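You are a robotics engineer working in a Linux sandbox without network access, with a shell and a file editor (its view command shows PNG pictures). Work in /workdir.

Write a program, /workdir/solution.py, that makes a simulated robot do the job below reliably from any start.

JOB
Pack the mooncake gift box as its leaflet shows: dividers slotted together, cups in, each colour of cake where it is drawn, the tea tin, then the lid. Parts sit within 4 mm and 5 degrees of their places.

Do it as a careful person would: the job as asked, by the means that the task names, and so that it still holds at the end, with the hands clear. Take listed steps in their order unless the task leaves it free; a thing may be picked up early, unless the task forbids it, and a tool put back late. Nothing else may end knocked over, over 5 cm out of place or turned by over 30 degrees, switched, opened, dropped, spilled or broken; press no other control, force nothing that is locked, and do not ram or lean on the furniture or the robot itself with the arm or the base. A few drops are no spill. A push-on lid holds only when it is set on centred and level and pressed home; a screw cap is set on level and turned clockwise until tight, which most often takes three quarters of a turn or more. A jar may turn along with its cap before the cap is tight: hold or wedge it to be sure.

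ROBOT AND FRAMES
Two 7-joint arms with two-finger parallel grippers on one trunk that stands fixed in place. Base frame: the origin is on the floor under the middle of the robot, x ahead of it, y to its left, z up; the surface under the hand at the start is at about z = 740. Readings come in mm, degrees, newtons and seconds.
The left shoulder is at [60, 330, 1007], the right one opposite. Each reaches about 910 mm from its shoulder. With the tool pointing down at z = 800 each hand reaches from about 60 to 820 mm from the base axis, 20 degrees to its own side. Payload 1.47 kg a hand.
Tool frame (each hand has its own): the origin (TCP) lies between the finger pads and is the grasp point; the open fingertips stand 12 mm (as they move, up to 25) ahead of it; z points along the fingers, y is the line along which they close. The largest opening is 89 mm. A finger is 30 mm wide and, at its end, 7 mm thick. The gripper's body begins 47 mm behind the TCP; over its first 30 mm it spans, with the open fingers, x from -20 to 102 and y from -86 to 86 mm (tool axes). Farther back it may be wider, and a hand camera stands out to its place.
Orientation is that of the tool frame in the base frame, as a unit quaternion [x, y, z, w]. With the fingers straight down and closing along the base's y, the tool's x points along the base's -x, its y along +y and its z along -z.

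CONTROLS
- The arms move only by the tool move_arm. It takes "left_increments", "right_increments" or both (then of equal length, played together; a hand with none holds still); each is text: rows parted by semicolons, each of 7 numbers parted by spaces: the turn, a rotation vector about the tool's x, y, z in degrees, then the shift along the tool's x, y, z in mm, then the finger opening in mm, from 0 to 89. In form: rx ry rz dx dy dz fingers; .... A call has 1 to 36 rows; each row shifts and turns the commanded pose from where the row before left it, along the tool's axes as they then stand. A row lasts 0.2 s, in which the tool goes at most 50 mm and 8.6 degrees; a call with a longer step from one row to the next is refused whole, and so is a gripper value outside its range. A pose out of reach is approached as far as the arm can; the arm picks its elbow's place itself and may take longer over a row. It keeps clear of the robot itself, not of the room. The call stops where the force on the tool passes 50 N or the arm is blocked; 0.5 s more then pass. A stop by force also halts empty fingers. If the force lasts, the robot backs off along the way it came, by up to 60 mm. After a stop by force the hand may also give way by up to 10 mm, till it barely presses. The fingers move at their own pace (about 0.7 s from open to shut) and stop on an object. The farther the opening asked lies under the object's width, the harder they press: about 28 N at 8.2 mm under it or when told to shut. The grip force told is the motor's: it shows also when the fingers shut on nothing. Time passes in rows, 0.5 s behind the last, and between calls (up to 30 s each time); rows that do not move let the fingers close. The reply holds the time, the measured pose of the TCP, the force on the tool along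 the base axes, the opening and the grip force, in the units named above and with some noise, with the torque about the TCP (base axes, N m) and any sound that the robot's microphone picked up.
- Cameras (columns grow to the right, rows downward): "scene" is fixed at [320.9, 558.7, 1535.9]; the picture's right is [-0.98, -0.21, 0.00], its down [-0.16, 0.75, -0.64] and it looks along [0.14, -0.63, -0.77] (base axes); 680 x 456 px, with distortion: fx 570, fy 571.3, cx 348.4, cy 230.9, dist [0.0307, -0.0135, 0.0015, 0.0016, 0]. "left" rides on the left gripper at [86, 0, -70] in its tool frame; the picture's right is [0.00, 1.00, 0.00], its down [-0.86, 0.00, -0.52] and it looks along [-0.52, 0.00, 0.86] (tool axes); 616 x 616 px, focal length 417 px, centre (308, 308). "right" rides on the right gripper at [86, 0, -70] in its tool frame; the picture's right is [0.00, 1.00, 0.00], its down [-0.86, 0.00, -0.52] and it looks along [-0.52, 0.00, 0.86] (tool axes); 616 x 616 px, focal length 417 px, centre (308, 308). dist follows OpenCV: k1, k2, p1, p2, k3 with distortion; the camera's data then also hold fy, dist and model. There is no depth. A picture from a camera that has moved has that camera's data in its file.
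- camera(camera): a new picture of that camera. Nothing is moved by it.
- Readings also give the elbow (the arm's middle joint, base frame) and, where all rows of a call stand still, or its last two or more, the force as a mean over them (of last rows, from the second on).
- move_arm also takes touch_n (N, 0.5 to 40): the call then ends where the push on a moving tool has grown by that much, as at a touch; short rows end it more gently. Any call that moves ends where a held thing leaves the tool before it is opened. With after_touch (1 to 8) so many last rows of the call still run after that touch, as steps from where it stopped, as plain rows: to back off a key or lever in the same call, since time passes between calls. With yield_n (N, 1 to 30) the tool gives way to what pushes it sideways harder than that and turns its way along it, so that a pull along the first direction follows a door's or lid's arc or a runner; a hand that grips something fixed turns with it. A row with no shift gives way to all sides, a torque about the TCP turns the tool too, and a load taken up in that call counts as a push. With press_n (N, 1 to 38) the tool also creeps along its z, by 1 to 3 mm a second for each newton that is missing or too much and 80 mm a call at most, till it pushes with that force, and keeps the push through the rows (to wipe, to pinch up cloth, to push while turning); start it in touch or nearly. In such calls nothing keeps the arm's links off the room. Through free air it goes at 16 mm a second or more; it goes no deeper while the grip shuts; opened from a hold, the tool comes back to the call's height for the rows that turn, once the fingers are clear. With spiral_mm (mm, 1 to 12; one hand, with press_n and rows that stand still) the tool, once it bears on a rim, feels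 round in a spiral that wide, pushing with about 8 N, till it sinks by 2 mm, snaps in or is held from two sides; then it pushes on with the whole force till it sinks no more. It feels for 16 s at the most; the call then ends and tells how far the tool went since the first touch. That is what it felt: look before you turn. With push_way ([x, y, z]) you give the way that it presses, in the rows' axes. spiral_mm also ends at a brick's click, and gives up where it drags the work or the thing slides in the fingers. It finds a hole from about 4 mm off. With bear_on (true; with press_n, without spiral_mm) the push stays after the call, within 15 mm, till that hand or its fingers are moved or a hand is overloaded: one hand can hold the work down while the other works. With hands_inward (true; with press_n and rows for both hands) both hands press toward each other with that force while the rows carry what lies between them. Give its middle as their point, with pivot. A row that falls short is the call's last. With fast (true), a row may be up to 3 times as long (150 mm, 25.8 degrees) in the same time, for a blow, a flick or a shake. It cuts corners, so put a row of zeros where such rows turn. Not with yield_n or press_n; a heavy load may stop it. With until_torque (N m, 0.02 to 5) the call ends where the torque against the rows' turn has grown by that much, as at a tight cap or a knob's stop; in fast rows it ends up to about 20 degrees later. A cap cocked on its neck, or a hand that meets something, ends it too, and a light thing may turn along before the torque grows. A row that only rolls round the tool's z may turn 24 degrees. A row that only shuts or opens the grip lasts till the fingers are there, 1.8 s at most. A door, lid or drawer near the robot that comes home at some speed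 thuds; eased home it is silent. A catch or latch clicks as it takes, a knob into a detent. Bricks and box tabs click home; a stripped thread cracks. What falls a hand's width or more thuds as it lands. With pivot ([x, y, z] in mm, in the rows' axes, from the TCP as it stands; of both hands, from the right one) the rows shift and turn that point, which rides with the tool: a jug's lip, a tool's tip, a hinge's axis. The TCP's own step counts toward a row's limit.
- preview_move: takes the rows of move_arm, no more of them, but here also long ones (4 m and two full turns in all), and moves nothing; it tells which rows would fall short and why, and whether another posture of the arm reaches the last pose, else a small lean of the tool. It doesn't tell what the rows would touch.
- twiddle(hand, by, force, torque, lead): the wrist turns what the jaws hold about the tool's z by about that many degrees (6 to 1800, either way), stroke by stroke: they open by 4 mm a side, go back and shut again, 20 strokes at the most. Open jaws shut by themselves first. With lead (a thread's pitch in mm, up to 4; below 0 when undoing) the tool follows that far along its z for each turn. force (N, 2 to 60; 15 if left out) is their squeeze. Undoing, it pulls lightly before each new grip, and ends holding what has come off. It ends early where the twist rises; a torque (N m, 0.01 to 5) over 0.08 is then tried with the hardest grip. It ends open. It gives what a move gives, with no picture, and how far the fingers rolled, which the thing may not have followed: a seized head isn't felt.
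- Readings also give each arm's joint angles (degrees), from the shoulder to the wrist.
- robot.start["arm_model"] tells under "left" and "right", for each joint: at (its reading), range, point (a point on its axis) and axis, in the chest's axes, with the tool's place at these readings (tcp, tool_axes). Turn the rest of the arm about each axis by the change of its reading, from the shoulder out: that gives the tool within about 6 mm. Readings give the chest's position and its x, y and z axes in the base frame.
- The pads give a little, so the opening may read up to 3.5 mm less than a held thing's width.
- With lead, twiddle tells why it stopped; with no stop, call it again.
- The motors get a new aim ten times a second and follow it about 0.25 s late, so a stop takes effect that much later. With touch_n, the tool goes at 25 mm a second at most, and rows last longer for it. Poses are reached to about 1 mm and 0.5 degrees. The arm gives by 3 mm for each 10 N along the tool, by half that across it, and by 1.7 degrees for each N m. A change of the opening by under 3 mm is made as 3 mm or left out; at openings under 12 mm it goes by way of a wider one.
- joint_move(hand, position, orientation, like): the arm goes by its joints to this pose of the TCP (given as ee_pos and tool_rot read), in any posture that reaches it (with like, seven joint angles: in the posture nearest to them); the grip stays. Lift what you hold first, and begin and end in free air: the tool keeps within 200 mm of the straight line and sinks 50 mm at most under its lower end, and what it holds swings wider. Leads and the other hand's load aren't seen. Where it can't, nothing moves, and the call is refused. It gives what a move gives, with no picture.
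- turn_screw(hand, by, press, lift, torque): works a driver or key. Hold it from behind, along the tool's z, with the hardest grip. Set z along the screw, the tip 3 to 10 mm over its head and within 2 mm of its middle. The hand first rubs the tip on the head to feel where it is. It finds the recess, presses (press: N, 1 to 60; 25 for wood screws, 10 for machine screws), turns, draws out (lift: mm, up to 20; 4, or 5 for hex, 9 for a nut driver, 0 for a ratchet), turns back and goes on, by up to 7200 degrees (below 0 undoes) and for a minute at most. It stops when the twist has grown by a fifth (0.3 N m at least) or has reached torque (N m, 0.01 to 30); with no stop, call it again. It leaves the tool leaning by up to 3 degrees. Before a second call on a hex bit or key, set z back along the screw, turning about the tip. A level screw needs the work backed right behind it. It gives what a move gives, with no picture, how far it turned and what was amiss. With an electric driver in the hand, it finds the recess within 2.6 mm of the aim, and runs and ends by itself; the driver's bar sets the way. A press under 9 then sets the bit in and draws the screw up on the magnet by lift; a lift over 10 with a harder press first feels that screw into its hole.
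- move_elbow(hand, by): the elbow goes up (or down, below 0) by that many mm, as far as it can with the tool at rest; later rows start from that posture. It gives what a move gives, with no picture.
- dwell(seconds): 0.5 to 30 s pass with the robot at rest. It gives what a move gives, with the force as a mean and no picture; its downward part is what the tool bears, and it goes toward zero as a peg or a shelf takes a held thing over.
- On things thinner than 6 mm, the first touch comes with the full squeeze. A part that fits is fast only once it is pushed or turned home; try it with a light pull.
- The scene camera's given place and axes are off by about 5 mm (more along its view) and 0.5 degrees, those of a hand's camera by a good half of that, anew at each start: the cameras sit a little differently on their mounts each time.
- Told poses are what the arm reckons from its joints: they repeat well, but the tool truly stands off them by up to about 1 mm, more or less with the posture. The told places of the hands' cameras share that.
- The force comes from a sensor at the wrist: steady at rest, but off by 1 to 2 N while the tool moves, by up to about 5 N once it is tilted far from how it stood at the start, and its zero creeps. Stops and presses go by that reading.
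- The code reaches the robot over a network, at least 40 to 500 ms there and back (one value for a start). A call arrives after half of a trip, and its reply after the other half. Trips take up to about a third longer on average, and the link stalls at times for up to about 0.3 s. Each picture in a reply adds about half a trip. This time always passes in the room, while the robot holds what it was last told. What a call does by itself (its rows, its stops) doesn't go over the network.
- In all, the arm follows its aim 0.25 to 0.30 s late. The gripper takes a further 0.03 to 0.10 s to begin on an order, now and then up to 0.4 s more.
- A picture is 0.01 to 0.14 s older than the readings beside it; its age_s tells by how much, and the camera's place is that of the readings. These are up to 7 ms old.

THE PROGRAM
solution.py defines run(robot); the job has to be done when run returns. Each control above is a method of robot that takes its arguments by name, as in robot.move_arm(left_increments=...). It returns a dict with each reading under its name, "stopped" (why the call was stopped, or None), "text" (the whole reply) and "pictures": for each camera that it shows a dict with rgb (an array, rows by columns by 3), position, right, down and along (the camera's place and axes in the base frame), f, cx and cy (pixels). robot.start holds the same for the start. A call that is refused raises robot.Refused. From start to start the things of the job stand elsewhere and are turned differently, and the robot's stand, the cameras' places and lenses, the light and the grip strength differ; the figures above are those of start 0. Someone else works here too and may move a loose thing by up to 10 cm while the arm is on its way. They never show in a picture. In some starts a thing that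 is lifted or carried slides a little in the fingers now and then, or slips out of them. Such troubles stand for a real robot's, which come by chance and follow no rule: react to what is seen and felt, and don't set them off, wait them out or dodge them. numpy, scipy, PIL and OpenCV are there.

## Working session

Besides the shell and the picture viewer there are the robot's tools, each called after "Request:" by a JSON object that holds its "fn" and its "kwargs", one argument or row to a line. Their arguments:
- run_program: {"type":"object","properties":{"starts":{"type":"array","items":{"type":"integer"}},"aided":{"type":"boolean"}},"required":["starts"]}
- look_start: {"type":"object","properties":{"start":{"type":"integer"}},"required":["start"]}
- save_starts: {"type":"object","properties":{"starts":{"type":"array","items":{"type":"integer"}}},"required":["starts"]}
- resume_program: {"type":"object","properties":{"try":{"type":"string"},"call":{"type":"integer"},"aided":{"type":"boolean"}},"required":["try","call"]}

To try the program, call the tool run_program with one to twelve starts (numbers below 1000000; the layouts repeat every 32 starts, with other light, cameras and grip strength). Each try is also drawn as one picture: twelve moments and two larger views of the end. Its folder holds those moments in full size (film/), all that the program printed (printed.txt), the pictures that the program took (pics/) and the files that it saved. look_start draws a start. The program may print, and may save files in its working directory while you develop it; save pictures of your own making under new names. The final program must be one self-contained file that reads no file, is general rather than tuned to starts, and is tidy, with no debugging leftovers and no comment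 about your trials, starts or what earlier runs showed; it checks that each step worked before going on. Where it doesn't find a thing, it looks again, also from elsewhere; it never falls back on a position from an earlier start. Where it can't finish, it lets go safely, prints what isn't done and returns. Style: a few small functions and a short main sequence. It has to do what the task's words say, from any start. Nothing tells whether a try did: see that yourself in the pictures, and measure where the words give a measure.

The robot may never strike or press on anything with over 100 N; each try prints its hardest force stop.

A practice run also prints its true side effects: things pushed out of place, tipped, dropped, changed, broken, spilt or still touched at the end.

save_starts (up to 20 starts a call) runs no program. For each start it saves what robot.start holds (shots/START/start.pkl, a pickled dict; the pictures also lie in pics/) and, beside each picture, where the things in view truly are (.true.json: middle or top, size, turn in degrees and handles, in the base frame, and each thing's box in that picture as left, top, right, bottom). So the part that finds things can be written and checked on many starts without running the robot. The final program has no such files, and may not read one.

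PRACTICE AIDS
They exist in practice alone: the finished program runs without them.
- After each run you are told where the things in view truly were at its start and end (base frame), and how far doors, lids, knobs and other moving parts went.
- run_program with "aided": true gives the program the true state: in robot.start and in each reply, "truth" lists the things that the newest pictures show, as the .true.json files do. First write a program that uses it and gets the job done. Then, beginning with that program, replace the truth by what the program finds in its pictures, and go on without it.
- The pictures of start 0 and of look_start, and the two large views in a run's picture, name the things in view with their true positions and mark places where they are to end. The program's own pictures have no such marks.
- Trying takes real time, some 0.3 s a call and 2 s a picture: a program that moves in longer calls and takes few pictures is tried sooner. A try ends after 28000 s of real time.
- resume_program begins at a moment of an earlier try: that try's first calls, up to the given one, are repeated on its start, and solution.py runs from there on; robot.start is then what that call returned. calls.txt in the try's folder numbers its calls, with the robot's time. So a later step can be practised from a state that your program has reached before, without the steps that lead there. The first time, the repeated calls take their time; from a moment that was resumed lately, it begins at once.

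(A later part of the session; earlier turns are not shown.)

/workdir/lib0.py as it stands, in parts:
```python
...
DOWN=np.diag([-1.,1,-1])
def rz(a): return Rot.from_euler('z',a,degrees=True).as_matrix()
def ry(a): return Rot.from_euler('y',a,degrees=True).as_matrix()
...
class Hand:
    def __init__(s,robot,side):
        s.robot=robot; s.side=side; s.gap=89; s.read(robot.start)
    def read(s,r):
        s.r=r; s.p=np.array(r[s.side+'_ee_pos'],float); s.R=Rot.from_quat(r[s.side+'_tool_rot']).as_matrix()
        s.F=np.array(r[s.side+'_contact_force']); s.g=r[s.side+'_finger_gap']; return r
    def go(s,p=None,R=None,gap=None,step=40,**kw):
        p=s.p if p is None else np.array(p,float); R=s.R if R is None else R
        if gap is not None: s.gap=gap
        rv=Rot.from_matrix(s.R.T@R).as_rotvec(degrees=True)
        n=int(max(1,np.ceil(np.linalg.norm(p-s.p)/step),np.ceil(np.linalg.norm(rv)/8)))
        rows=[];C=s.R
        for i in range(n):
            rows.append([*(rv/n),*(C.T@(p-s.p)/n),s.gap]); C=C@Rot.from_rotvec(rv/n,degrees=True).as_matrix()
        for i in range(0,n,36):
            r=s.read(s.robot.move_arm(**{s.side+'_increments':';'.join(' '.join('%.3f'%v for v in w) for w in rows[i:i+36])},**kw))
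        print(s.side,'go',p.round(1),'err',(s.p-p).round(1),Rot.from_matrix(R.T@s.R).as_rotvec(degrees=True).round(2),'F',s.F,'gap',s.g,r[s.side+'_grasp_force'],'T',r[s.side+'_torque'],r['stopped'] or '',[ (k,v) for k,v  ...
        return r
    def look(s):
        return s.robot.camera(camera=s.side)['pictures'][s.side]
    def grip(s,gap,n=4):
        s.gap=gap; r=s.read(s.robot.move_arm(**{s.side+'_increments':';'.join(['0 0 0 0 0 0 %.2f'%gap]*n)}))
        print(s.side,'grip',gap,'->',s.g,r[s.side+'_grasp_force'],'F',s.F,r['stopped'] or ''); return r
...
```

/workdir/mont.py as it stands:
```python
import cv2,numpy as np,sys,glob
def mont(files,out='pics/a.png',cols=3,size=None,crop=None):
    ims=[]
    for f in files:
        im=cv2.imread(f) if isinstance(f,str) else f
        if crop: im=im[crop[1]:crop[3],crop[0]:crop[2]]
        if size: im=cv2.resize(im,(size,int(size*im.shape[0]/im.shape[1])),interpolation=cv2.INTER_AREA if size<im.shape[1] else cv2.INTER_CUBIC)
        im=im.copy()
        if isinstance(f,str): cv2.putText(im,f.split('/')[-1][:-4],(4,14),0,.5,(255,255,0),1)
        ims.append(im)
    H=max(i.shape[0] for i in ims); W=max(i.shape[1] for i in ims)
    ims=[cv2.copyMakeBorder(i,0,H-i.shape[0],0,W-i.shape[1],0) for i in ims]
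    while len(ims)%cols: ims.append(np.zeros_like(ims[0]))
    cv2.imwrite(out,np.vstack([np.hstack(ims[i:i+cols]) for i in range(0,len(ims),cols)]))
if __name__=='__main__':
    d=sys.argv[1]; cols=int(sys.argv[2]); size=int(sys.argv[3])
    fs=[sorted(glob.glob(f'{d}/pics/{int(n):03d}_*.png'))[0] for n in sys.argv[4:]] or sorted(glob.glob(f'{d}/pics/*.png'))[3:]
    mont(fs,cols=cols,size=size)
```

```bash
cd /workdir; cut -c1-150 runs/007_start0/printed.txt | grep -v "grip 52"
```

```text
right go [ 560. -333.  900.] err [-0.3  0.5  0.1] [0.   0.11 0.  ] F [-0.2  0.1 -0.2] gap 88.8 0.0 T [-0.01, -0.03, 0.0]  
[  0.   0. -40.] [ 0.8 -0.3  0. ] [ 0.11 -0.11  0.  ] [111.2, -49.4, -98.2, 114.9, -54.0, 68.0, -144.2]
[0. 0. 0.] [-0.1 -0.9  0.1] [ 0.11 -0.11  0.  ] [109.0, -47.3, -93.4, 112.9, -50.3, 72.2, -145.9]
[  0.   0. -40.] [ 0.1  0.2 -0.4] [0.11 0.   0.  ] [111.1, -49.5, -98.1, 115.1, -54.1, 68.0, -144.0]
[0. 0. 0.] [ 0.6 -1.4  0.2] [ 0.11 -0.11  0.  ] [109.0, -47.4, -93.3, 112.8, -50.4, 72.3, -145.8]
[  0.   0. -40.] [ 0.2 -0.1  0. ] [ 0.11 -0.11  0.  ] [111.0, -49.5, -98.0, 115.1, -54.2, 68.1, -144.0]
[0. 0. 0.] [ 0.7 -1.4  0. ] [ 0.11 -0.11 -0.11] [109.0, -47.5, -93.3, 112.7, -50.5, 72.3, -145.8]
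[  0.   0. -40.] [ 0.4  0.4 -0.7] [0.11 0.   0.  ] [111.2, -49.7, -98.1, 115.0, -54.3, 68.2, -143.9]
[0. 0. 0.] [ 0.3 -0.7 -0.4] [ 0.11 -0.11  0.  ] [109.0, -47.6, -93.3, 112.8, -50.6, 72.3, -145.7]
small
[0.3 0.  0. ] [ 0.1 -0.8 -0.3] [ 0.11 -0.11  0.  ] [109.1, -47.6, -93.3, 112.8, -50.6, 72.4, -145.7]
[0.6 0.  0. ] [ 0.5 -0.7 -0.5] [ 0.11 -0.11  0.  ] [109.3, -47.6, -93.5, 112.6, -50.6, 72.4, -145.8]
[0.9 0.  0. ] [ 0.2 -0.6 -0.5] [ 0.11 -0.11  0.  ] [109.3, -47.6, -93.4, 112.6, -50.6, 72.4, -145.8]
[1.2 0.  0. ] [-0.1 -0.6 -0.5] [ 0.11 -0.11  0.  ] [109.3, -47.6, -93.4, 112.6, -50.6, 72.4, -145.8]
[1.5 0.  0. ] [ 0.7 -0.6 -0.2] [ 0.11 -0.11  0.  ] [109.6, -47.7, -93.6, 112.3, -50.6, 72.5, -145.8]
[1.8 0.  0. ] [ 0.3 -0.6 -0.2] [ 0.11 -0.11  0.  ] [109.5, -47.7, -93.6, 112.3, -50.6, 72.5, -145.8]
[2.1 0.  0. ] [-0.  -0.6 -0.2] [ 0.11 -0.11  0.  ] [109.5, -47.7, -93.6, 112.3, -50.6, 72.5, -145.8]
[2.4 0.  0. ] [ 0.8  0.  -0.2] [ 0.11 -0.11  0.  ] [109.8, -47.7, -93.7, 112.1, -50.6, 72.5, -145.8]
[ 2.4 -0.3  0. ] [ 0.7  0.2 -0.3] [ 0.11 -0.11  0.  ] [109.8, -47.7, -93.7, 112.1, -50.6, 72.5, -145.8]
[ 2.4 -0.6  0. ] [ 1.1 -0.9 -0.2] [ 0.11 -0.11  0.  ] [109.7, -47.7, -93.8, 112.1, -50.6, 72.5, -145.9]
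[ 2.4 -0.9  0. ] [ 1.1 -0.4 -0.2] [ 0.11 -0.11  0.  ] [109.7, -47.7, -93.8, 112.1, -50.6, 72.5, -145.9]
[ 2.4 -1.2  0. ] [ 1.1 -0.1 -0.2] [ 0.11 -0.11  0.  ] [109.7, -47.7, -93.8, 112.1, -50.6, 72.5, -145.9]
[ 2.4 -1.5  0. ] [ 0.3 -1.  -0.3] [ 0.11 -0.11  0.  ] [109.4, -47.7, -93.6, 112.3, -50.6, 72.5, -146.0]
[ 2.4 -1.8  0. ] [ 0.4 -0.7 -0.3] [ 0.11 -0.11  0.  ] [109.4, -47.7, -93.6, 112.2, -50.6, 72.5, -146.0]
[ 2.4 -2.1  0. ] [ 0.4 -0.4 -0.3] [ 0.11 -0.11  0.  ] [109.4, -47.7, -93.6, 112.2, -50.6, 72.5, -146.0]
[ 2.4 -2.4  0. ] [ 0.3 -1.  -0.3] [ 0.11 -0.11  0.  ] [109.3, -47.7, -93.7, 112.2, -50.7, 72.5, -146.1]
slow
[  2.4  -2.4 -20. ] [ 0.8 -0.5  0.1] [ 0.11 -0.11  0.  ] [110.3, -48.8, -95.9, 113.3, -52.5, 70.5, -145.2]
[ 2.4 -2.4  0. ] [ 0.1 -0.6  0. ] [ 0.11 -0.11  0.  ] [109.3, -47.8, -93.6, 112.3, -50.7, 72.6, -146.0]
[  2.4  -2.4 -20. ] [ 0.6 -0.6  0.3] [ 0.11 -0.11  0.  ] [110.2, -48.8, -95.8, 113.4, -52.5, 70.5, -145.2]
[ 2.4 -2.4  0. ] [ 1.2 -0.9  0.4] [ 0.11 -0.11  0.  ] [109.5, -47.8, -93.6, 112.0, -50.7, 72.7, -146.1]
steps
[ 2.4 -2.4 -3. ] [ 0.7 -0.7 -0.2] [ 0.11 -0.11  0.  ] [109.6, -48.0, -94.0, 112.3, -51.0, 72.3, -145.9]
[ 2.4 -2.4 -6. ] [ 0.9 -0.7 -0.4] [ 0.11 -0.11  0.  ] [109.7, -48.2, -94.4, 112.5, -51.3, 72.0, -145.8]
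[ 2.4 -2.4 -9. ] [ 0.8 -0.7 -0.4] [ 0.11 -0.11  0.  ] [109.9, -48.3, -94.7, 112.7, -51.6, 71.7, -145.7]
[  2.4  -2.4 -12. ] [ 1.  -0.8  0.2] [ 0.11 -0.11  0.  ] [109.9, -48.5, -94.9, 112.8, -51.8, 71.4, -145.6]
[  2.4  -2.4 -15. ] [ 0.8 -0.7  0.4] [ 0.11 -0.11  0.  ] [110.0, -48.6, -95.2, 113.0, -52.1, 71.1, -145.4]
[  2.4  -2.4 -18. ] [ 0.8 -0.9  0.4] [ 0.11 -0.11  0.  ] [110.2, -48.8, -95.6, 113.2, -52.3, 70.8, -145.3]
right go [ 560. -333.  850.] err [-0.6  0.4 -0.4] [-0.11 -0.11  0.  ] F [-0.4 -0.1  0. ] gap 60.1 0.2 T [0.02, -0.07, 0.0]  
right go [ 560.  -333.   793.6] err [ 0.  -0.2  0.2] [0.11 0.34 0.  ] F [-0.2  0.1  0.1] gap 60.1 0.0 T [-0.02, -0.04, 0.0]  
right grip 47 -> 46.9 0.2 F [-0.4 -0.2 -0.1] 
right go [ 560.  -333.   808.6] err [-0.7  0.3 -0.4] [ 0.34 -0.34  0.11] F [-0.3 -0.1  0.1] gap 46.9 0.0 T [0.01, -0.04, 0.0]  
[[560.0, -333.0, 767.0]]
right go [ 560.  -333.   793.6] err [0.8 0.5 0.3] [0.   0.34 0.  ] F [-0.1  0.2  0.3] gap 46.9 0.0 T [-0.03, -0.01, 0.0]  
right grip 45.5 -> 45.9 0.1 F [0.  0.  0.2] 
right go [ 560.  -333.   808.6] err [-0.1 -0.4 -0.3] [-0.11 -0.23  0.  ] F [-0.1  0.   0. ] gap 45.9 0.0 T [0.01, -0.02, 0.0]  
[[560.0, -333.0, 767.0]]
right go [ 560.  -333.   793.6] err [-0.7  0.1 -0.6] [0.   0.34 0.11] F [-0.2 -0.4  0.1] gap 45.9 0.0 T [0.06, -0.03, 0.0]  
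right grip 44.5 -> 44.9 0.2 F [-0.1 -0.4  0.1] 
right go [ 560.  -333.   808.6] err [ 0.5 -0.5  0.7] [-0.11 -0.23 -0.46] F [-0.3  0.1 -0.3] gap 44.9 0.1 T [0.0, -0.05, -0.01]  
[[560.0, -334.0, 767.0]]
right go [ 560.  -333.   793.6] err [0.  0.7 0.2] [-0.11 -0.23  0.  ] F [0.  0.1 0. ] gap 44.9 0.1 T [-0.01, -0.01, 0.0]  
right grip 60 -> 60.1 0.1 F [-0.2  0.  -0.1] 
right go [ 560. -333.  850.] err [-0.7 -0.8  0.1] [ 0.34 -0.34  0.11] F [ 0.  -0.3  0.1] gap 60.1 0.1 T [0.05, 0.0, 0.0]  
right go [ 548. -244.  850.] err [0.3 0.4 0. ] [-0.11 -0.11  0.23] F [ 0.2 -0.1 -0.2] gap 60.1 0.0 T [0.02, 0.03, 0.0]  
right go [ 548.  -244.   793.6] err [-0.1  0.4  0.3] [-0.11  0.34 -0.34] F [-0.1  0.   0.4] gap 60.1 0.1 T [0.0, -0.02, -0.01]  
right grip 45 -> 45.2 0.3 F [ 0.   0.  -0.1] 
right go [ 548.  -244.   808.6] err [-0.5 -0.2 -1. ] [ 0.   -0.11  0.23] F [ 0.  -0.1 -0.2] gap 44.9 0.2 T [0.02, 0.0, -0.01]  
[[548.0, -244.0, 767.0]]
right go [ 548.  -244.   793.6] err [0.9 0.  0.7] [-0.11  0.    0.34] F [-0.4 -0.3  1. ] gap 45.2 1.2 T [0.01, -0.05, 0.0]  
right grip 44 -> 44.6 1.6 F [-0.1 -0.3  0.2] stopped in row 5 (right hand): the held thing left the tool; the commanded pose is now the measured one
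right go [ 548.  -244.   808.6] err [ 0.1  0.1 -0.2] [ 0.   -0.11  0.11] F [ 0.   0.1 -0.8] gap 44.6 1.6 T [-0.01, -0.01, -0.01]  
[[547.0, -244.0, 782.0]]
right go [ 548.  -244.   793.6] err [0.  0.  0.1] [0. 0. 0.] F [ 0.2 -0.2 -0.5] gap 44.6 1.8 T [0.04, 0.01, 0.0]  
right grip 43 -> 43.9 2.1 F [-0.1 -0.2  0.3] 
right go [ 548.  -244.   808.6] err [-0.3 -0.7  0.1] [ 0.   -0.11  0.11] F [-0.1 -0.1 -0.8] gap 43.9 2.4 T [0.02, -0.02, -0.01]  
[[547.0, -245.0, 782.0]]
right go [ 548.  -244.   793.6] err [0.9 1.1 0.1] [ 0.    0.11 -0.46] F [-0.3 -0.3  1.1] gap 43.9 1.7 T [0.0, -0.01, 0.0]  
right grip 60 -> 60.1 0.1 F [-0.2 -0.1  0. ] 
right go [ 548. -244.  850.] err [-0.1 -0.7  0. ] [0.   0.   0.11] F [-0.1 -0.4  0. ] gap 60.1 0.1 T [0.05, -0.03, 0.0]  
right go [ 468. -248.  850.] err [-0.3  0.3 -0.6] [ 0.11 -0.11  0.  ] F [-0.3 -0.4 -0.2] gap 60.1 0.1 T [0.05, -0.04, -0.01]  
right go [ 468.  -248.   793.6] err [0.3 0.6 0.8] [0.   0.11 0.  ] F [ 0.  -0.2  0.1] gap 60.1 0.1 T [0.02, -0.01, 0.0]  
right grip 44 -> 44.6 1.1 F [-0.2  0.   0.2] 
right go [ 468.  -248.   808.6] err [-0.1 -0.7  0.4] [0. 0. 0.] F [-0.2 -0.1 -0.5] gap 44.6 0.9 T [0.03, -0.03, -0.01]  
[[468.0, -249.0, 783.0]]
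right go [ 468.  -248.   793.6] err [0.1 0.4 0. ] [0.   0.11 0.  ] F [-0.2  0.   0. ] gap 44.6 0.3 T [0.02, -0.05, 0.0]  
right grip 42 -> 43.2 2.7 F [-0.3 -0.1  0.5] 
right go [ 468.  -248.   808.6] err [ 0.6  0.5 -0.2] [0.   0.11 0.  ] F [-0.4 -0.2 -0.3] gap 41.9 0.0 T [0.03, -0.07, -0.01] stopped in row 3 (right h
[[468.0, -248.0, 767.0]]
right go [ 468.  -248.   793.6] err [ 0.4 -0.4  1.7] [-0.11  0.    0.11] F [0.2 0.3 3.3] gap 43.2 2.6 T [0.02, -0.03, 0.0]  
right grip 41 -> 42.2 3.3 F [-0.2 -0.3  0.1] 
right go [ 468.  -248.   808.6] err [-0.4  0.   0.1] [0.   0.   0.11] F [-0.3 -0.1 -0.6] gap 42.2 3.2 T [0.01, -0.05, 0.0]  
[[468.0, -248.0, 782.0]]
right go [ 468.  -248.   793.6] err [-0.2  0.1 -0.1] [0.   0.11 0.11] F [-0.2 -0.3  0.1] gap 42.2 3.4 T [0.01, -0.06, 0.0]  
right grip 40 -> 41.9 4.1 F [-0.5 -0.1  0.6] 
right go [ 468.  -248.   808.6] err [0.3 0.4 0.4] [ 0.    0.   -0.23] F [-0.3 -0.3 -1. ] gap 41.9 4.0 T [0.04, -0.05, 0.0]  
[[469.0, -248.0, 783.0]]
right go [ 468.  -248.   793.6] err [0.2 0.  0.1] [0.11 0.11 0.34] F [-0.7 -0.3  0.5] gap 41.9 4.4 T [0.02, -0.06, 0.0]  
right grip 60 -> 59.7 0.1 F [-0.4 -0.2  0. ] 
right go [ 468. -248.  850.] err [-0.6 -0.2 -0.9] [ 0.   -0.23 -0.23] F [-0.4 -0.3 -0.6] gap 59.7 0.1 T [0.05, -0.07, 0.0]  
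```

```bash
cd /workdir; python3 - <<'E'
import pickle,numpy as np,cv2
from mont import mont
for s in range(0,32,2):
    st=pickle.load(open(f'shots/{s}/start.pkl','rb'))
    print(s,st['left_joint angles'],st['right_joint angles'],st['chest position'],st['pictures']['left']['f'],st['pictures']['right']['f'],st['pictures']['right']['rgb'].shape, st['pictures']['right'].get('dist'))
mont([f'shots/{s}/pics/000_right.png' for s in range(32)],cols=8,size=250)
E
```

```text
0 [38.2, -7.3, 3.4, 110.1, 0.4, 77.2, -138.6] [96.5, -43.9, -77.3, 109.3, -42.8, 84.5, -151.2] [0.0, 0.2, 1007.0] 417.0 417.0 (616, 616, 3) None
2 [44.6, -6.2, -2.3, 102.3, -0.3, 83.9, -137.7] [72.0, -55.4, -46.3, 126.1, -36.8, 97.1, -144.1] [0.0, 0.2, 1007.1] 417.0 417.0 (616, 616, 3) None
4 [40.8, -7.8, -11.4, 111.0, -1.6, 76.5, -150.2] [87.9, -42.6, -46.6, 115.5, -29.6, 95.9, -133.3] [-0.1, -0.0, 1007.0] 417.0 417.0 (616, 616, 3) None
6 [51.2, -19.4, -13.7, 115.5, -4.6, 83.4, -141.3] [88.5, -40.6, -63.1, 122.6, -36.1, 80.7, -141.0] [-0.1, -0.1, 1006.9] 417.0 417.0 (616, 616, 3) None
8 [48.1, -11.7, -20.5, 120.5, -4.3, 70.6, -150.6] [91.1, -33.3, -56.9, 112.5, -27.4, 87.4, -139.4] [0.1, 0.1, 1007.0] 417.0 417.0 (616, 616, 3) None
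10 [48.6, -12.3, -21.8, 123.7, -5.0, 67.8, -150.8] [66.3, -15.0, -36.8, 120.2, -9.4, 72.3, -146.7] [-0.3, 0.0, 1006.7] 417.0 417.0 (616, 616, 3) None
12 [43.8, -20.8, -8.4, 116.2, -3.1, 84.2, -143.8] [64.8, -29.8, -36.3, 121.0, -17.1, 84.0, -145.9] [0.0, 0.0, 1007.0] 417.0 417.0 (616, 616, 3) None
14 [40.6, -7.6, -11.2, 112.4, -1.5, 75.0, -150.2] [63.6, -35.3, -36.0, 124.2, -19.9, 85.8, -145.5] [0.2, 0.0, 1007.1] 417.0 417.0 (616, 616, 3) None
16 [91.9, -38.8, -64.7, 120.3, -34.9, 80.6, -140.2] [65.7, -23.0, -37.2, 121.8, -14.0, 77.2, -146.0] [0.0, 0.0, 1007.0] 417.0 417.0 (616, 616, 3) None
18 [30.3, -4.6, 0.2, 110.4, 0.0, 74.3, -149.5] [90.0, -39.8, -50.7, 119.2, -29.8, 89.0, -132.7] [-0.1, 0.0, 1006.9] 417.0 417.0 (616, 616, 3) None
20 [43.9, -21.3, -8.7, 118.4, -3.2, 82.6, -143.8] [65.6, -21.3, -36.1, 116.9, -12.5, 80.8, -146.5] [-0.1, 0.1, 1007.0] 417.0 417.0 (616, 616, 3) None
22 [47.8, -11.3, -19.4, 114.1, -3.8, 76.6, -150.3] [89.4, -44.9, -48.2, 118.8, -31.9, 94.0, -131.5] [-0.0, -0.0, 1007.2] 417.0 417.0 (616, 616, 3) None
24 [35.8, -6.7, -6.3, 110.9, -0.7, 75.5, -150.7] [63.9, -34.0, -36.3, 124.0, -19.4, 84.8, -145.5] [-0.1, -0.1, 1006.9] 417.0 417.0 (616, 616, 3) None
26 [26.0, 3.5, 10.2, 105.5, -0.6, 71.1, -143.7] [83.5, -53.2, -41.8, 120.7, -33.1, 101.9, -132.3] [0.0, 0.2, 1007.0] 417.0 417.0 (616, 616, 3) None
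28 [21.8, 5.7, 15.4, 109.0, -1.7, 65.5, -142.2] [62.8, -39.1, -35.2, 124.6, -21.3, 89.1, -145.6] [0.0, -0.1, 1006.9] 417.0 417.0 (616, 616, 3) None
30 [34.9, -6.5, -5.6, 116.4, -0.7, 70.1, -150.5] [-59.5, -22.4, 43.0, 120.0, 15.5, 77.1, 157.9] [0.1, 0.1, 1007.1] 417.0 417.0 (616, 616, 3) None
```

View /workdir/pics/a.png

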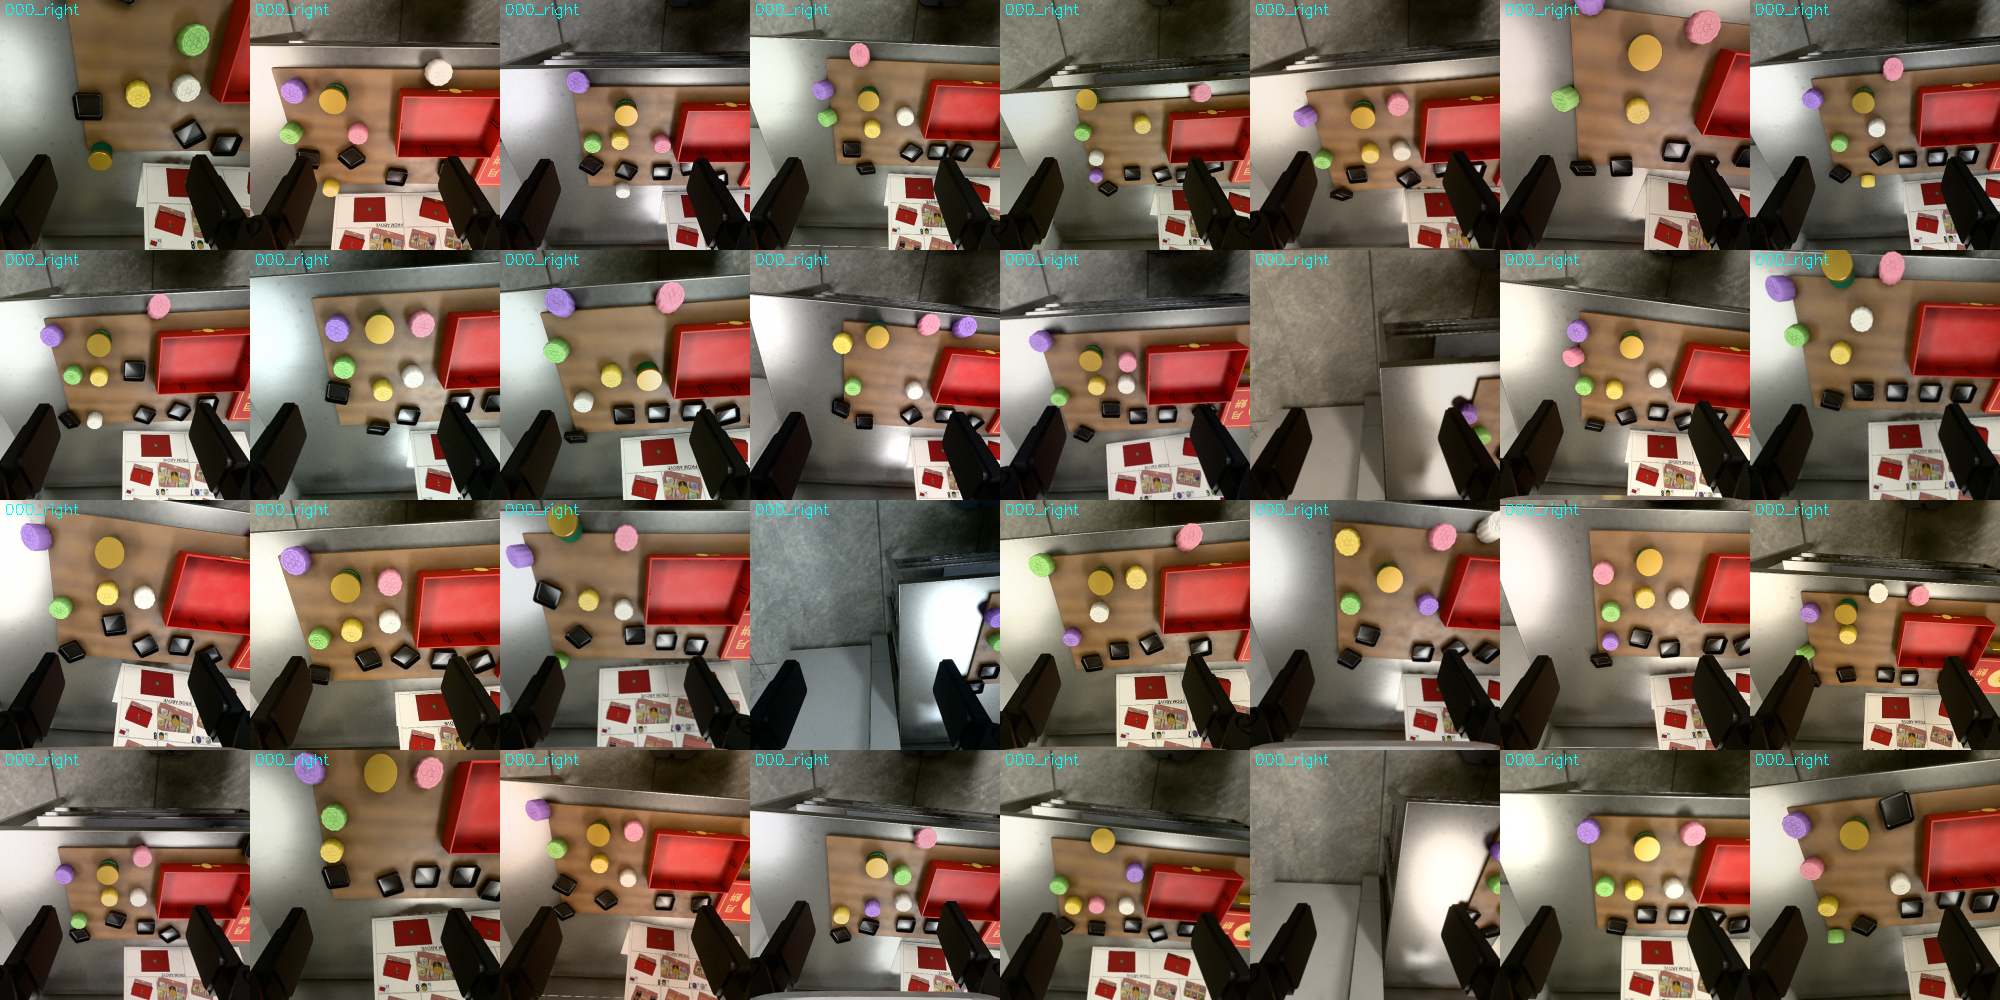

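```bash
cd /workdir; python3 - <<'E'
s=open('lib0.py').read()
# track the commanded pose
s=s.replace("s.gap=89; s.read(robot.start)","s.gap=89; s.read(robot.start); s.cp=s.p; s.cR=s.R")
s=s.replace("p=s.p if p is None else np.array(p,float); R=s.R if R is None else R","s.p,s.R=s.cp,s.cR\n        p=s.p if p is None else np.array(p,float); R=s.R if R is None else R")
s=s.replace("        print(s.side,'go'","        s.cp,s.cR=(s.p,s.R) if r['stopped'] or np.linalg.norm(s.p-p)>3 else (p,R)\n        if np.linalg.norm(s.p-p)>3: print(r['text'][:300])\n        print(s.side,'go'")
s=s.replace("'T',r[s.side+'_torque'],","'J',r[s.side+'_joint angles'],")
open('lib0.py','w').write(s)
E
cat lib0.py > solution.py; cat >> solution.py <<'E'
def near(robot,H,name,c):
    print('      ',[(t['centre'],t['yaw'],t['tilt']) for t in robot.camera(camera=H.side)['truth'] if t['name']==name and np.hypot(*(t['centre'][:2]-c[:2]))<45])
def run(robot):
    L=Hand(robot,'left'); H=Hand(robot,'right')
    L.go([400,330,1000],rz(90)@DOWN)
    def test(c,R,z,open_,gs,name='cake cup'):
        c=np.array([*c,0.]); p=c+[0,0,z]-R[:,2]*24
        H.go(p+[0,0,70],R,gap=open_); H.go(p,R,step=15)
        for g in gs:
            H.grip(g,5); H.go(p+[0,0,15],R,step=5); near(robot,H,name,c); H.go(p,R,step=5); H.grip(open_)
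        H.go(p+[0,0,70],R)
    test([588,-430],rz(-90)@DOWN,756,20,(30,32,36,40))
    test([656,-214],rz(37-90)@ry(30)@DOWN,763,20,(34,38,42,46,50))
    test([685,-125-27.7],rz(0)@ry(-10)@DOWN,760,14,(0,))
    test([388,-363],rz(70-180)@DOWN,756,70,(56,54,50))
    test([709,-413],rz(-90)@DOWN,787-2.5,70,(50,),'tea tin')
    H.go([450,-450,1000],rz(-90)@DOWN)
    R=rz(90)@DOWN
    L.go([616,157,860],R,gap=50); L.look(); L.go([616,157,780+24.5],R,step=15); L.grip(0); L.look(); L.go([616,157,860],R,step=10); L.look()
    L.go([488,-79,860],R); L.go([488,-79,815],R,touch_n=5); L.look(); near(robot,L,'mooncake box lid',np.array([488,-79,0]))
    L.go([488,-79,815],R,touch_n=20); near(robot,L,'mooncake box lid',np.array([488,-79,0]))
    L.grip(50); L.go([488,-79,900],R); near(robot,L,'mooncake box lid',np.array([488,-79,0]))
E
```

```text
(no output)
```

Request:
{"fn": "run_program", "kwargs": {
  "starts": [0],
  "aided": true
}}

```text
start 0: the program ran to its end; ended at 178 s after 103 calls; force stops 0; side effects: none; picture: runs/008_start0/film.png
truly, at the start (base frame, mm): long divider middle [491.0, 171.0, 770.0], turned -90.0 degrees; short divider middle [401.0, 170.0, 770.0], turned -90.0 degrees; short divider middle [446.0, 170.0, 770.0], turned -90.0 degrees; cake cup middle [658.0, -20.0, 761.0], turned -88.0 degrees; mooncake middle [468.0, -248.0, 767.0], turned 80.0 degrees; cake cup middle [685.0, -125.0, 761.0], turned 90.0 degrees; mooncake middle [365.0, -252.0, 765.0], turned -161.0 degrees; cake cup middle [656.0, -214.0, 761.0], turned 37.0 degrees; mooncake middle [560.0, -333.0, 767.0], turned -158.0 degrees; cake cup middle [388.0, -363.0, 761.0], turned 70.0 degrees; mooncake middle [389.0, -466.0, 762.0], turned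 56.0 degrees; cake cup middle [588.0, -430.0, 761.0], turned 180.0 degrees; mooncake middle [548.0, -244.0, 767.0], turned -33.0 degrees; tea tin middle [709.0, -413.0, 772.0], turned 94.0 degrees; mooncake box lid middle [616.0, 157.0, 774.0], turned -90.0 degrees; mooncake box middle [488.0, -79.0, 776.0], turned -90.0 degrees
truly, at the end (base frame, mm): long divider middle [491.0, 171.0, 770.0], turned -90.0 degrees; short divider middle [401.0, 170.0, 770.0], turned -90.0 degrees; short divider middle [446.0, 170.0, 770.0], turned -90.0 degrees; cake cup middle [658.0, -20.0, 761.0], turned -88.0 degrees; mooncake middle [468.0, -248.0, 767.0], turned 80.0 degrees; cake cup middle [685.0, -126.0, 761.0], turned 90.0 degrees; mooncake middle [365.0, -252.0, 764.0], turned -162.0 degrees; cake cup middle [660.0, -212.0, 761.0], turned 38.0 degrees; mooncake middle [560.0, -333.0, 767.0], turned -158.0 degrees; cake cup middle [389.0, -363.0, 761.0], turned 70.0 degrees; mooncake middle [389.0, -467.0, 762.0], turned 56.0 degrees; cake cup middle [587.0, -430.0, 761.0], turned 180.0 degrees; mooncake middle [548.0, -244.0, 767.0], turned -33.0 degrees; tea tin middle [709.0, -413.0, 772.0], turned 94.0 degrees; mooncake box lid middle [488.0, -79.0, 806.0], turned -90.0 degrees; mooncake box middle [488.0, -79.0, 776.0], turned -90.0 degrees
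grip 70 -> 70.0 0.0 F [-0.2 -0.3 -0.1] 
right go [ 709.  -413.   878.5] err [-0.1  1.2 -0.5] [-0.    0.16  0.16] F [-0.5 -0.1 -0.4] gap 70.0 0.0 J [140.1, -55.5, -123.0, 69.8, -45.2, 76.9, -75.9]  
right go [ 450. -450. 1000.] err [1.3 1.7 0.5] [-0.16 -0.    0.16] F [-0.2 -0.3 -0.3] gap 70.0 0.1 J [59.0, -34.1, -62.4, 123.2, -30.7, 76.3, -80.6]  
left go [616. 157. 860.] err [-0.3  1.2  0.9] [-0.24 -0.08 -0.  ] F [-0.2 -0.2 -0.1] gap 50.2 0.0 J [18.6, 27.6, -1.7, 97.6, 0.8, 55.0, -73.3]  
left go [616.  157.  804.5] err [0.1 0.3 1. ] [-0.24 -0.08 -0.  ] F [-0.4 -0.2  0.1] gap 50.2 0.1 J [18.3, 32.5, -1.2, 99.8, 0.8, 47.9, -73.2]  
left grip 0 -> 24.1 27.8 F [-1.   0.1  0.7] 
left go [616. 157. 860.] err [0.2 0.4 0.4] [-0.16 -0.16 -0.  ] F [-0.4  0.  -1.3] gap 24.1 28.1 J [18.1, 27.8, -0.9, 97.5, 0.4, 55.0, -73.0]  
left go [488. -79. 860.] err [0.6 1.1 0.6] [-0.16 -0.16 -0.08] F [ 0.   0.4 -1.2] gap 24.1 27.3 J [40.1, 29.5, 4.2, 94.7, -2.5, 56.0, -44.7]  
t: 170.5
left_ee_pos: [488.1, -79.0, 837.2]
left_tool_rot: [-0.706, 0.708, 0.0, -0.001]
left_contact_force: [-0.1, -0.4, -0.2]
left_torque: [0.0, -0.12, -0.03]
left_finger_gap: 24.1
left_grasp_force: 28.0
left_joint angles: [39.9, 31.3, 4.5, 96.1, -2.8, 52.7, -44.7]
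left_elbow: [209.0, 200.9, 1230.1
left go [488. -79. 815.] err [ 0.1  0.  22.2] [-0.08  0.08  0.16] F [-0.1 -0.4 -0.2] gap 24.1 28.0 J [39.9, 31.3, 4.5, 96.1, -2.8, 52.7, -44.7] stopped in row 2 (left hand): the force on the tool changed by as much as was asked; the commanded pose now lies on the row's line, as far along as the tool got 
       [([488.0, -79.0, 806.0], -90.0, 0)]
t: 173.4
left_ee_pos: [488.7, -79.2, 836.4]
left_tool_rot: [-0.706, 0.708, -0.002, -0.001]
left_contact_force: [-0.6, -0.4, 0.3]
left_torque: [-0.06, -0.07, 0.05]
left_finger_gap: 24.1
left_grasp_force: 28.2
left_joint angles: [39.7, 31.3, 4.7, 96.4, -2.9, 52.2, -44.6]
left_elbow: [209.0, 200.9, 123
left go [488. -79. 815.] err [ 0.7 -0.2 21.4] [0.08 0.24 0.16] F [-0.6 -0.4  0.3] gap 24.1 28.2 J [39.7, 31.3, 4.7, 96.4, -2.9, 52.2, -44.6] stopped in row 1 (left hand): the force on the tool changed by as much as was asked; the commanded pose now lies on the row's line, as far along as the tool got 
       [([489.0, -80.0, 806.0], -90.0, 0)]
left grip 50 -> 50.2 0.1 F [-0.3  0.  -0.1] 
left go [488. -79. 900.] err [-1.   0.2 -0.6] [-0.   -0.16  0.08] F [-0.4 -0.2 -0.5] gap 50.2 0.1 J [39.5, 26.8, 5.2, 92.3, -2.9, 61.1, -44.5]  
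       [([488.0, -79.0, 806.0], -90.0, 0)]
```

```bash
cd /workdir; cut -c1-200 runs/008_start0/printed.txt | grep -v "grip 20" | sed 's/ J \[.*\]//' | cut -c1-170; python3 mont.py runs/008_start0 5 380
```

```text
left go [ 400.  330. 1000.] err [-0.3  0.4  0.5] [-0.24 -0.08 -0.08] F [-0.4 -0.1  0. ] gap 88.8 0.0  
right go [ 588. -430.  850.] err [0.6 0.  0.3] [ 0.16  0.16 -0.16] F [ 0.  -0.1  0. ] gap 20.1 0.1  
right go [ 588. -430.  780.] err [0.6 0.9 1. ] [-0.08  0.08  0.16] F [-0.4  0.3  2.2] gap 20.1 0.0  
right grip 30 -> 29.7 0.0 F [-0.2  0.1  2.7] 
right go [ 588. -430.  795.] err [0.6 0.2 0.3] [-0.08  0.08  0.16] F [-0.1  0.  -0.1] gap 29.7 0.1  
       [([588.0, -431.0, 775.0], 179.0, 0)]
right go [ 588. -430.  780.] err [0.5 0.2 0.6] [-0.08  0.08  0.16] F [0.  0.1 0.8] gap 29.7 0.1  
right grip 32 -> 32.3 0.1 F [-0.1  0.   0.2] 
right go [ 588. -430.  795.] err [0.5 0.2 0.7] [-0.08  0.08  0.16] F [-0.1  0.  -0.1] gap 32.0 0.1  
       [([588.0, -431.0, 776.0], 180.0, 0)]
right go [ 588. -430.  780.] err [0.2 0.2 0.5] [-0.08  0.08  0.16] F [-0.1  0.   0.1] gap 32.0 0.1  
right grip 36 -> 36.3 0.0 F [-0.1  0.   0.2] 
right go [ 588. -430.  795.] err [ 0.7 -0.1  1. ] [-0.08  0.08  0.16] F [ 0.   0.  -0.2] gap 36.3 0.0  
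       [([588.0, -431.0, 776.0], 180.0, 0)]
right go [ 588. -430.  780.] err [0.1 0.3 0.5] [-0.08  0.08  0.16] F [-0.2 -0.2  0. ] gap 36.3 0.0  
right grip 40 -> 40.3 0.0 F [-0.1  0.2 -0.1] 
right go [ 588. -430.  795.] err [0.1 0.1 1.1] [-0.08  0.08  0.16] F [-0.1  0.1 -0.4] gap 40.3 0.0  
       [([588.0, -431.0, 777.0], 180.0, 0)]
right go [ 588. -430.  780.] err [1.  0.7 0.3] [-0.08  0.08  0.16] F [ 0.   0.1 -0.1] gap 40.3 0.1  
right go [ 588. -430.  850.] err [0.1 0.3 0.7] [-0.24  0.08  0.16] F [-0.2 -0.2 -0.1] gap 20.1 0.0  
right go [ 663.2 -223.6  853.8] err [ 0.6 -1.   1.2] [-0.21  0.01  0.07] F [ 0.   0.6 -0.2] gap 20.1 0.0  
right go [ 663.2 -223.6  783.8] err [ 0.2 -0.1  1.1] [-0.21  0.01  0.07] F [-0.1  0.4  0.1] gap 20.1 0.0  
right grip 34 -> 34.0 0.0 F [-0.1  0.7 -0.2] 
right go [ 663.2 -223.6  798.8] err [ 1.1 -0.1  0.9] [-0.36 -0.04  0.03] F [-0.2  0.7  0. ] gap 34.0 0.1  
       [([656.0, -214.0, 776.0], 37.0, 0)]
right go [ 663.2 -223.6  783.8] err [0.7 0.2 0.9] [-0.21  0.01  0.07] F [-0.2  0.6  0.1] gap 34.0 0.1  
right grip 38 -> 38.3 0.0 F [-0.5  0.8 -0.1] 
right go [ 663.2 -223.6  798.8] err [ 0.3 -0.3  0.8] [-0.36 -0.04  0.03] F [-0.2  0.6 -0.3] gap 38.3 0.1  
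       [([656.0, -214.0, 776.0], 37.0, 1)]
right go [ 663.2 -223.6  783.8] err [0.5 0.1 0.7] [-0.21  0.01  0.07] F [-0.1  0.6  0.3] gap 38.3 0.0  
right grip 42 -> 41.9 0.1 F [0.  0.6 0. ] 
right go [ 663.2 -223.6  798.8] err [ 0.4 -0.3  0.4] [-0.21  0.01  0.07] F [ 0.   0.5 -0.4] gap 41.9 0.1  
       [([657.0, -215.0, 776.0], 37.0, 0)]
right go [ 663.2 -223.6  783.8] err [ 1.1 -0.4  1.2] [-0.21  0.01  0.07] F [-0.6  0.4  1.6] gap 42.2 0.0  
right grip 46 -> 45.9 0.1 F [-0.2  0.5  0.3] 
right go [ 663.2 -223.6  798.8] err [ 1.4 -0.   0.7] [-0.24 -0.    0.17] F [-0.2  0.4 -0.4] gap 45.9 0.1  
       [([657.0, -215.0, 776.0], 37.0, 1)]
right go [ 663.2 -223.6  783.8] err [ 0.5 -0.1  1. ] [-0.24 -0.    0.17] F [-0.2  0.8  0.1] gap 45.9 0.1  
right grip 50 -> 50.5 0.1 F [-0.1  0.5 -0.3] 
right go [ 663.2 -223.6  798.8] err [ 0.4 -0.   1. ] [-0.33 -0.09  0.31] F [ 0.   0.3 -0.5] gap 50.5 0.0  
       [([657.0, -216.0, 777.0], 37.0, 1)]
right go [ 663.2 -223.6  783.8] err [0.7 0.1 0.6] [-0.24 -0.    0.17] F [-0.1  0.3  0.1] gap 50.8 0.2  
right go [ 663.2 -223.6  853.8] err [ 0.3 -1.   0.4] [-0.23 -0.14  0.33] F [ 0.   0.5 -0.7] gap 20.1 0.1  
right go [ 680.8 -152.7  853.6] err [ 1.2 -0.2  0.6] [-0.1   0.02  0.12] F [-0.1 -0.1 -0.1] gap 13.9 0.1  
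right go [ 680.8 -152.7  783.6] err [0.5 0.2 0.7] [0.01 0.02 0.11] F [-0.1  0.1  0.1] gap 13.9 0.0  
right grip 0 -> 2.6 25.2 F [ 0.1 -0.1  0. ] 
right go [ 680.8 -152.7  798.6] err [0.4 0.  1.1] [0.01 0.02 0.11] F [-0.2 -0.5 -0.2] gap 2.6 24.5  
       [([685.0, -126.0, 776.0], 90.0, 0)]
right go [ 680.8 -152.7  783.6] err [1.  0.1 1.2] [-0.1  -0.1   0.12] F [-0.4 -0.1  1. ] gap 2.6 25.1  
right grip 14 -> 13.9 0.1 F [-0.1 -0.4  0.2] 
right go [ 680.8 -152.7  853.6] err [ 1.1 -0.1  1.3] [-0.1  -0.21  0.12] F [ 0.1 -0.5 -0.2] gap 13.9 0.0  
right go [ 388. -363.  850.] err [0.3 0.2 0.1] [-0.32  0.06 -0.05] F [-0.2 -0.1  0.1] gap 70.0 0.1  
right go [ 388. -363.  780.] err [ 0.5 -0.1  1. ] [-0.09 -0.07 -0.21] F [0.  0.2 0.3] gap 70.0 0.0  
right grip 56 -> 56.8 2.8 F [-0.1 -0.2  0. ] 
right go [ 388. -363.  795.] err [ 0.6 -0.1  0.5] [-0.19 -0.13 -0.21] F [-0.2 -0.3 -0.2] gap 56.8 2.5  
       [([389.0, -363.0, 775.0], 70.0, 0)]
right go [ 388. -363.  780.] err [ 0.8 -0.3  0.7] [-0.09 -0.07 -0.05] F [ 0.  -0.3  0.4] gap 56.8 26.6  
right grip 70 -> 70.0 0.1 F [ 0.  -0.3 -0.1] 
right grip 54 -> 56.8 18.4 F [-0.2 -0.2  0.4] 
right go [ 388. -363.  795.] err [ 0.4 -0.1  1. ] [-0.09 -0.07 -0.05] F [-0.1  0.  -0.1] gap 56.8 18.0  
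       [([388.0, -363.0, 776.0], 70.0, 0)]
right go [ 388. -363.  780.] err [1.  0.3 1. ] [-0.09 -0.07 -0.05] F [-0.6 -0.1  2.1] gap 56.8 18.8  
right grip 70 -> 70.0 0.0 F [-0.2  0.1  0.1] 
right grip 50 -> 56.8 19.1 F [-0.3 -0.2  0. ] 
right go [ 388. -363.  795.] err [ 0.7 -0.3  1. ] [-0.09 -0.07 -0.05] F [-0.1 -0.2  0.1] gap 56.8 19.3  
       [([388.0, -363.0, 776.0], 70.0, 0)]
right go [ 388. -363.  780.] err [1.2 0.4 0.8] [-0.09 -0.07 -0.05] F [ 0.  -0.9  2.7] gap 56.8 19.5  
right grip 70 -> 70.0 0.0 F [-0.3 -0.3  0.1] 
right go [ 388. -363.  850.] err [0.  0.9 0.5] [-0.35 -0.1  -0.05] F [ 0.  -0.3  0. ] gap 70.0 0.0  
right go [ 709.  -413.   878.5] err [ 0.4 -0.2  0.5] [0.08 0.08 0.16] F [-0.4 -0.3 -0.2] gap 70.0 0.1  
right go [ 709.  -413.   808.5] err [0.1 0.6 0.5] [-0.    0.16  0.16] F [-0.5 -0.2 -0.1] gap 70.0 0.2  
right grip 50 -> 54.1 18.2 F [-0.4  0.   0.1] 
right go [ 709.  -413.   823.5] err [0.6 0.2 0.9] [-0.08  0.08  0.16] F [-0.2 -0.2 -0.6] gap 54.1 18.0  
       [([709.0, -413.0, 787.0], 94.0, 0)]
right go [ 709.  -413.   808.5] err [0.4 0.4 0.7] [-0.    0.16  0.16] F [-0.4 -0.4  0. ] gap 54.1 19.2  
right grip 70 -> 70.0 0.0 F [-0.2 -0.3 -0.1] 
right go [ 709.  -413.   878.5] err [-0.1  1.2 -0.5] [-0.    0.16  0.16] F [-0.5 -0.1 -0.4] gap 70.0 0.0  
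right go [ 450. -450. 1000.] err [1.3 1.7 0.5] [-0.16 -0.    0.16] F [-0.2 -0.3 -0.3] gap 70.0 0.1  
left go [616. 157. 860.] err [-0.3  1.2  0.9] [-0.24 -0.08 -0.  ] F [-0.2 -0.2 -0.1] gap 50.2 0.0  
left go [616.  157.  804.5] err [0.1 0.3 1. ] [-0.24 -0.08 -0.  ] F [-0.4 -0.2  0.1] gap 50.2 0.1  
left grip 0 -> 24.1 27.8 F [-1.   0.1  0.7] 
left go [616. 157. 860.] err [0.2 0.4 0.4] [-0.16 -0.16 -0.  ] F [-0.4  0.  -1.3] gap 24.1 28.1  
left go [488. -79. 860.] err [0.6 1.1 0.6] [-0.16 -0.16 -0.08] F [ 0.   0.4 -1.2] gap 24.1 27.3  
t: 170.5
left_ee_pos: [488.1, -79.0, 837.2]
left_tool_rot: [-0.706, 0.708, 0.0, -0.001]
left_contact_force: [-0.1, -0.4, -0.2]
left_torque: [0.0, -0.12, -0.03]
left_finger_gap: 24.1
left_grasp_force: 28.0
left_joint angles: [39.9, 31.3, 4.5, 96.1, -2.8, 52.7, -44.7]
left_elbow: [209.0, 200.9, 1230.1
left go [488. -79. 815.] err [ 0.1  0.  22.2] [-0.08  0.08  0.16] F [-0.1 -0.4 -0.2] gap 24.1 28.0 stopped in row 2 (left hand): the force on the tool chan
       [([488.0, -79.0, 806.0], -90.0, 0)]
t: 173.4
left_ee_pos: [488.7, -79.2, 836.4]
left_tool_rot: [-0.706, 0.708, -0.002, -0.001]
left_contact_force: [-0.6, -0.4, 0.3]
left_torque: [-0.06, -0.07, 0.05]
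left_finger_gap: 24.1
left_grasp_force: 28.2
left_joint angles: [39.7, 31.3, 4.7, 96.4, -2.9, 52.2, -44.6]
left_elbow: [209.0, 200.9, 123
left go [488. -79. 815.] err [ 0.7 -0.2 21.4] [0.08 0.24 0.16] F [-0.6 -0.4  0.3] gap 24.1 28.2 stopped in row 1 (left hand): the force on the tool changed
       [([489.0, -80.0, 806.0], -90.0, 0)]
left grip 50 -> 50.2 0.1 F [-0.3  0.  -0.1] 
left go [488. -79. 900.] err [-1.   0.2 -0.6] [-0.   -0.16  0.08] F [-0.4 -0.2 -0.5] gap 50.2 0.1  
       [([488.0, -79.0, 806.0], -90.0, 0)]
```

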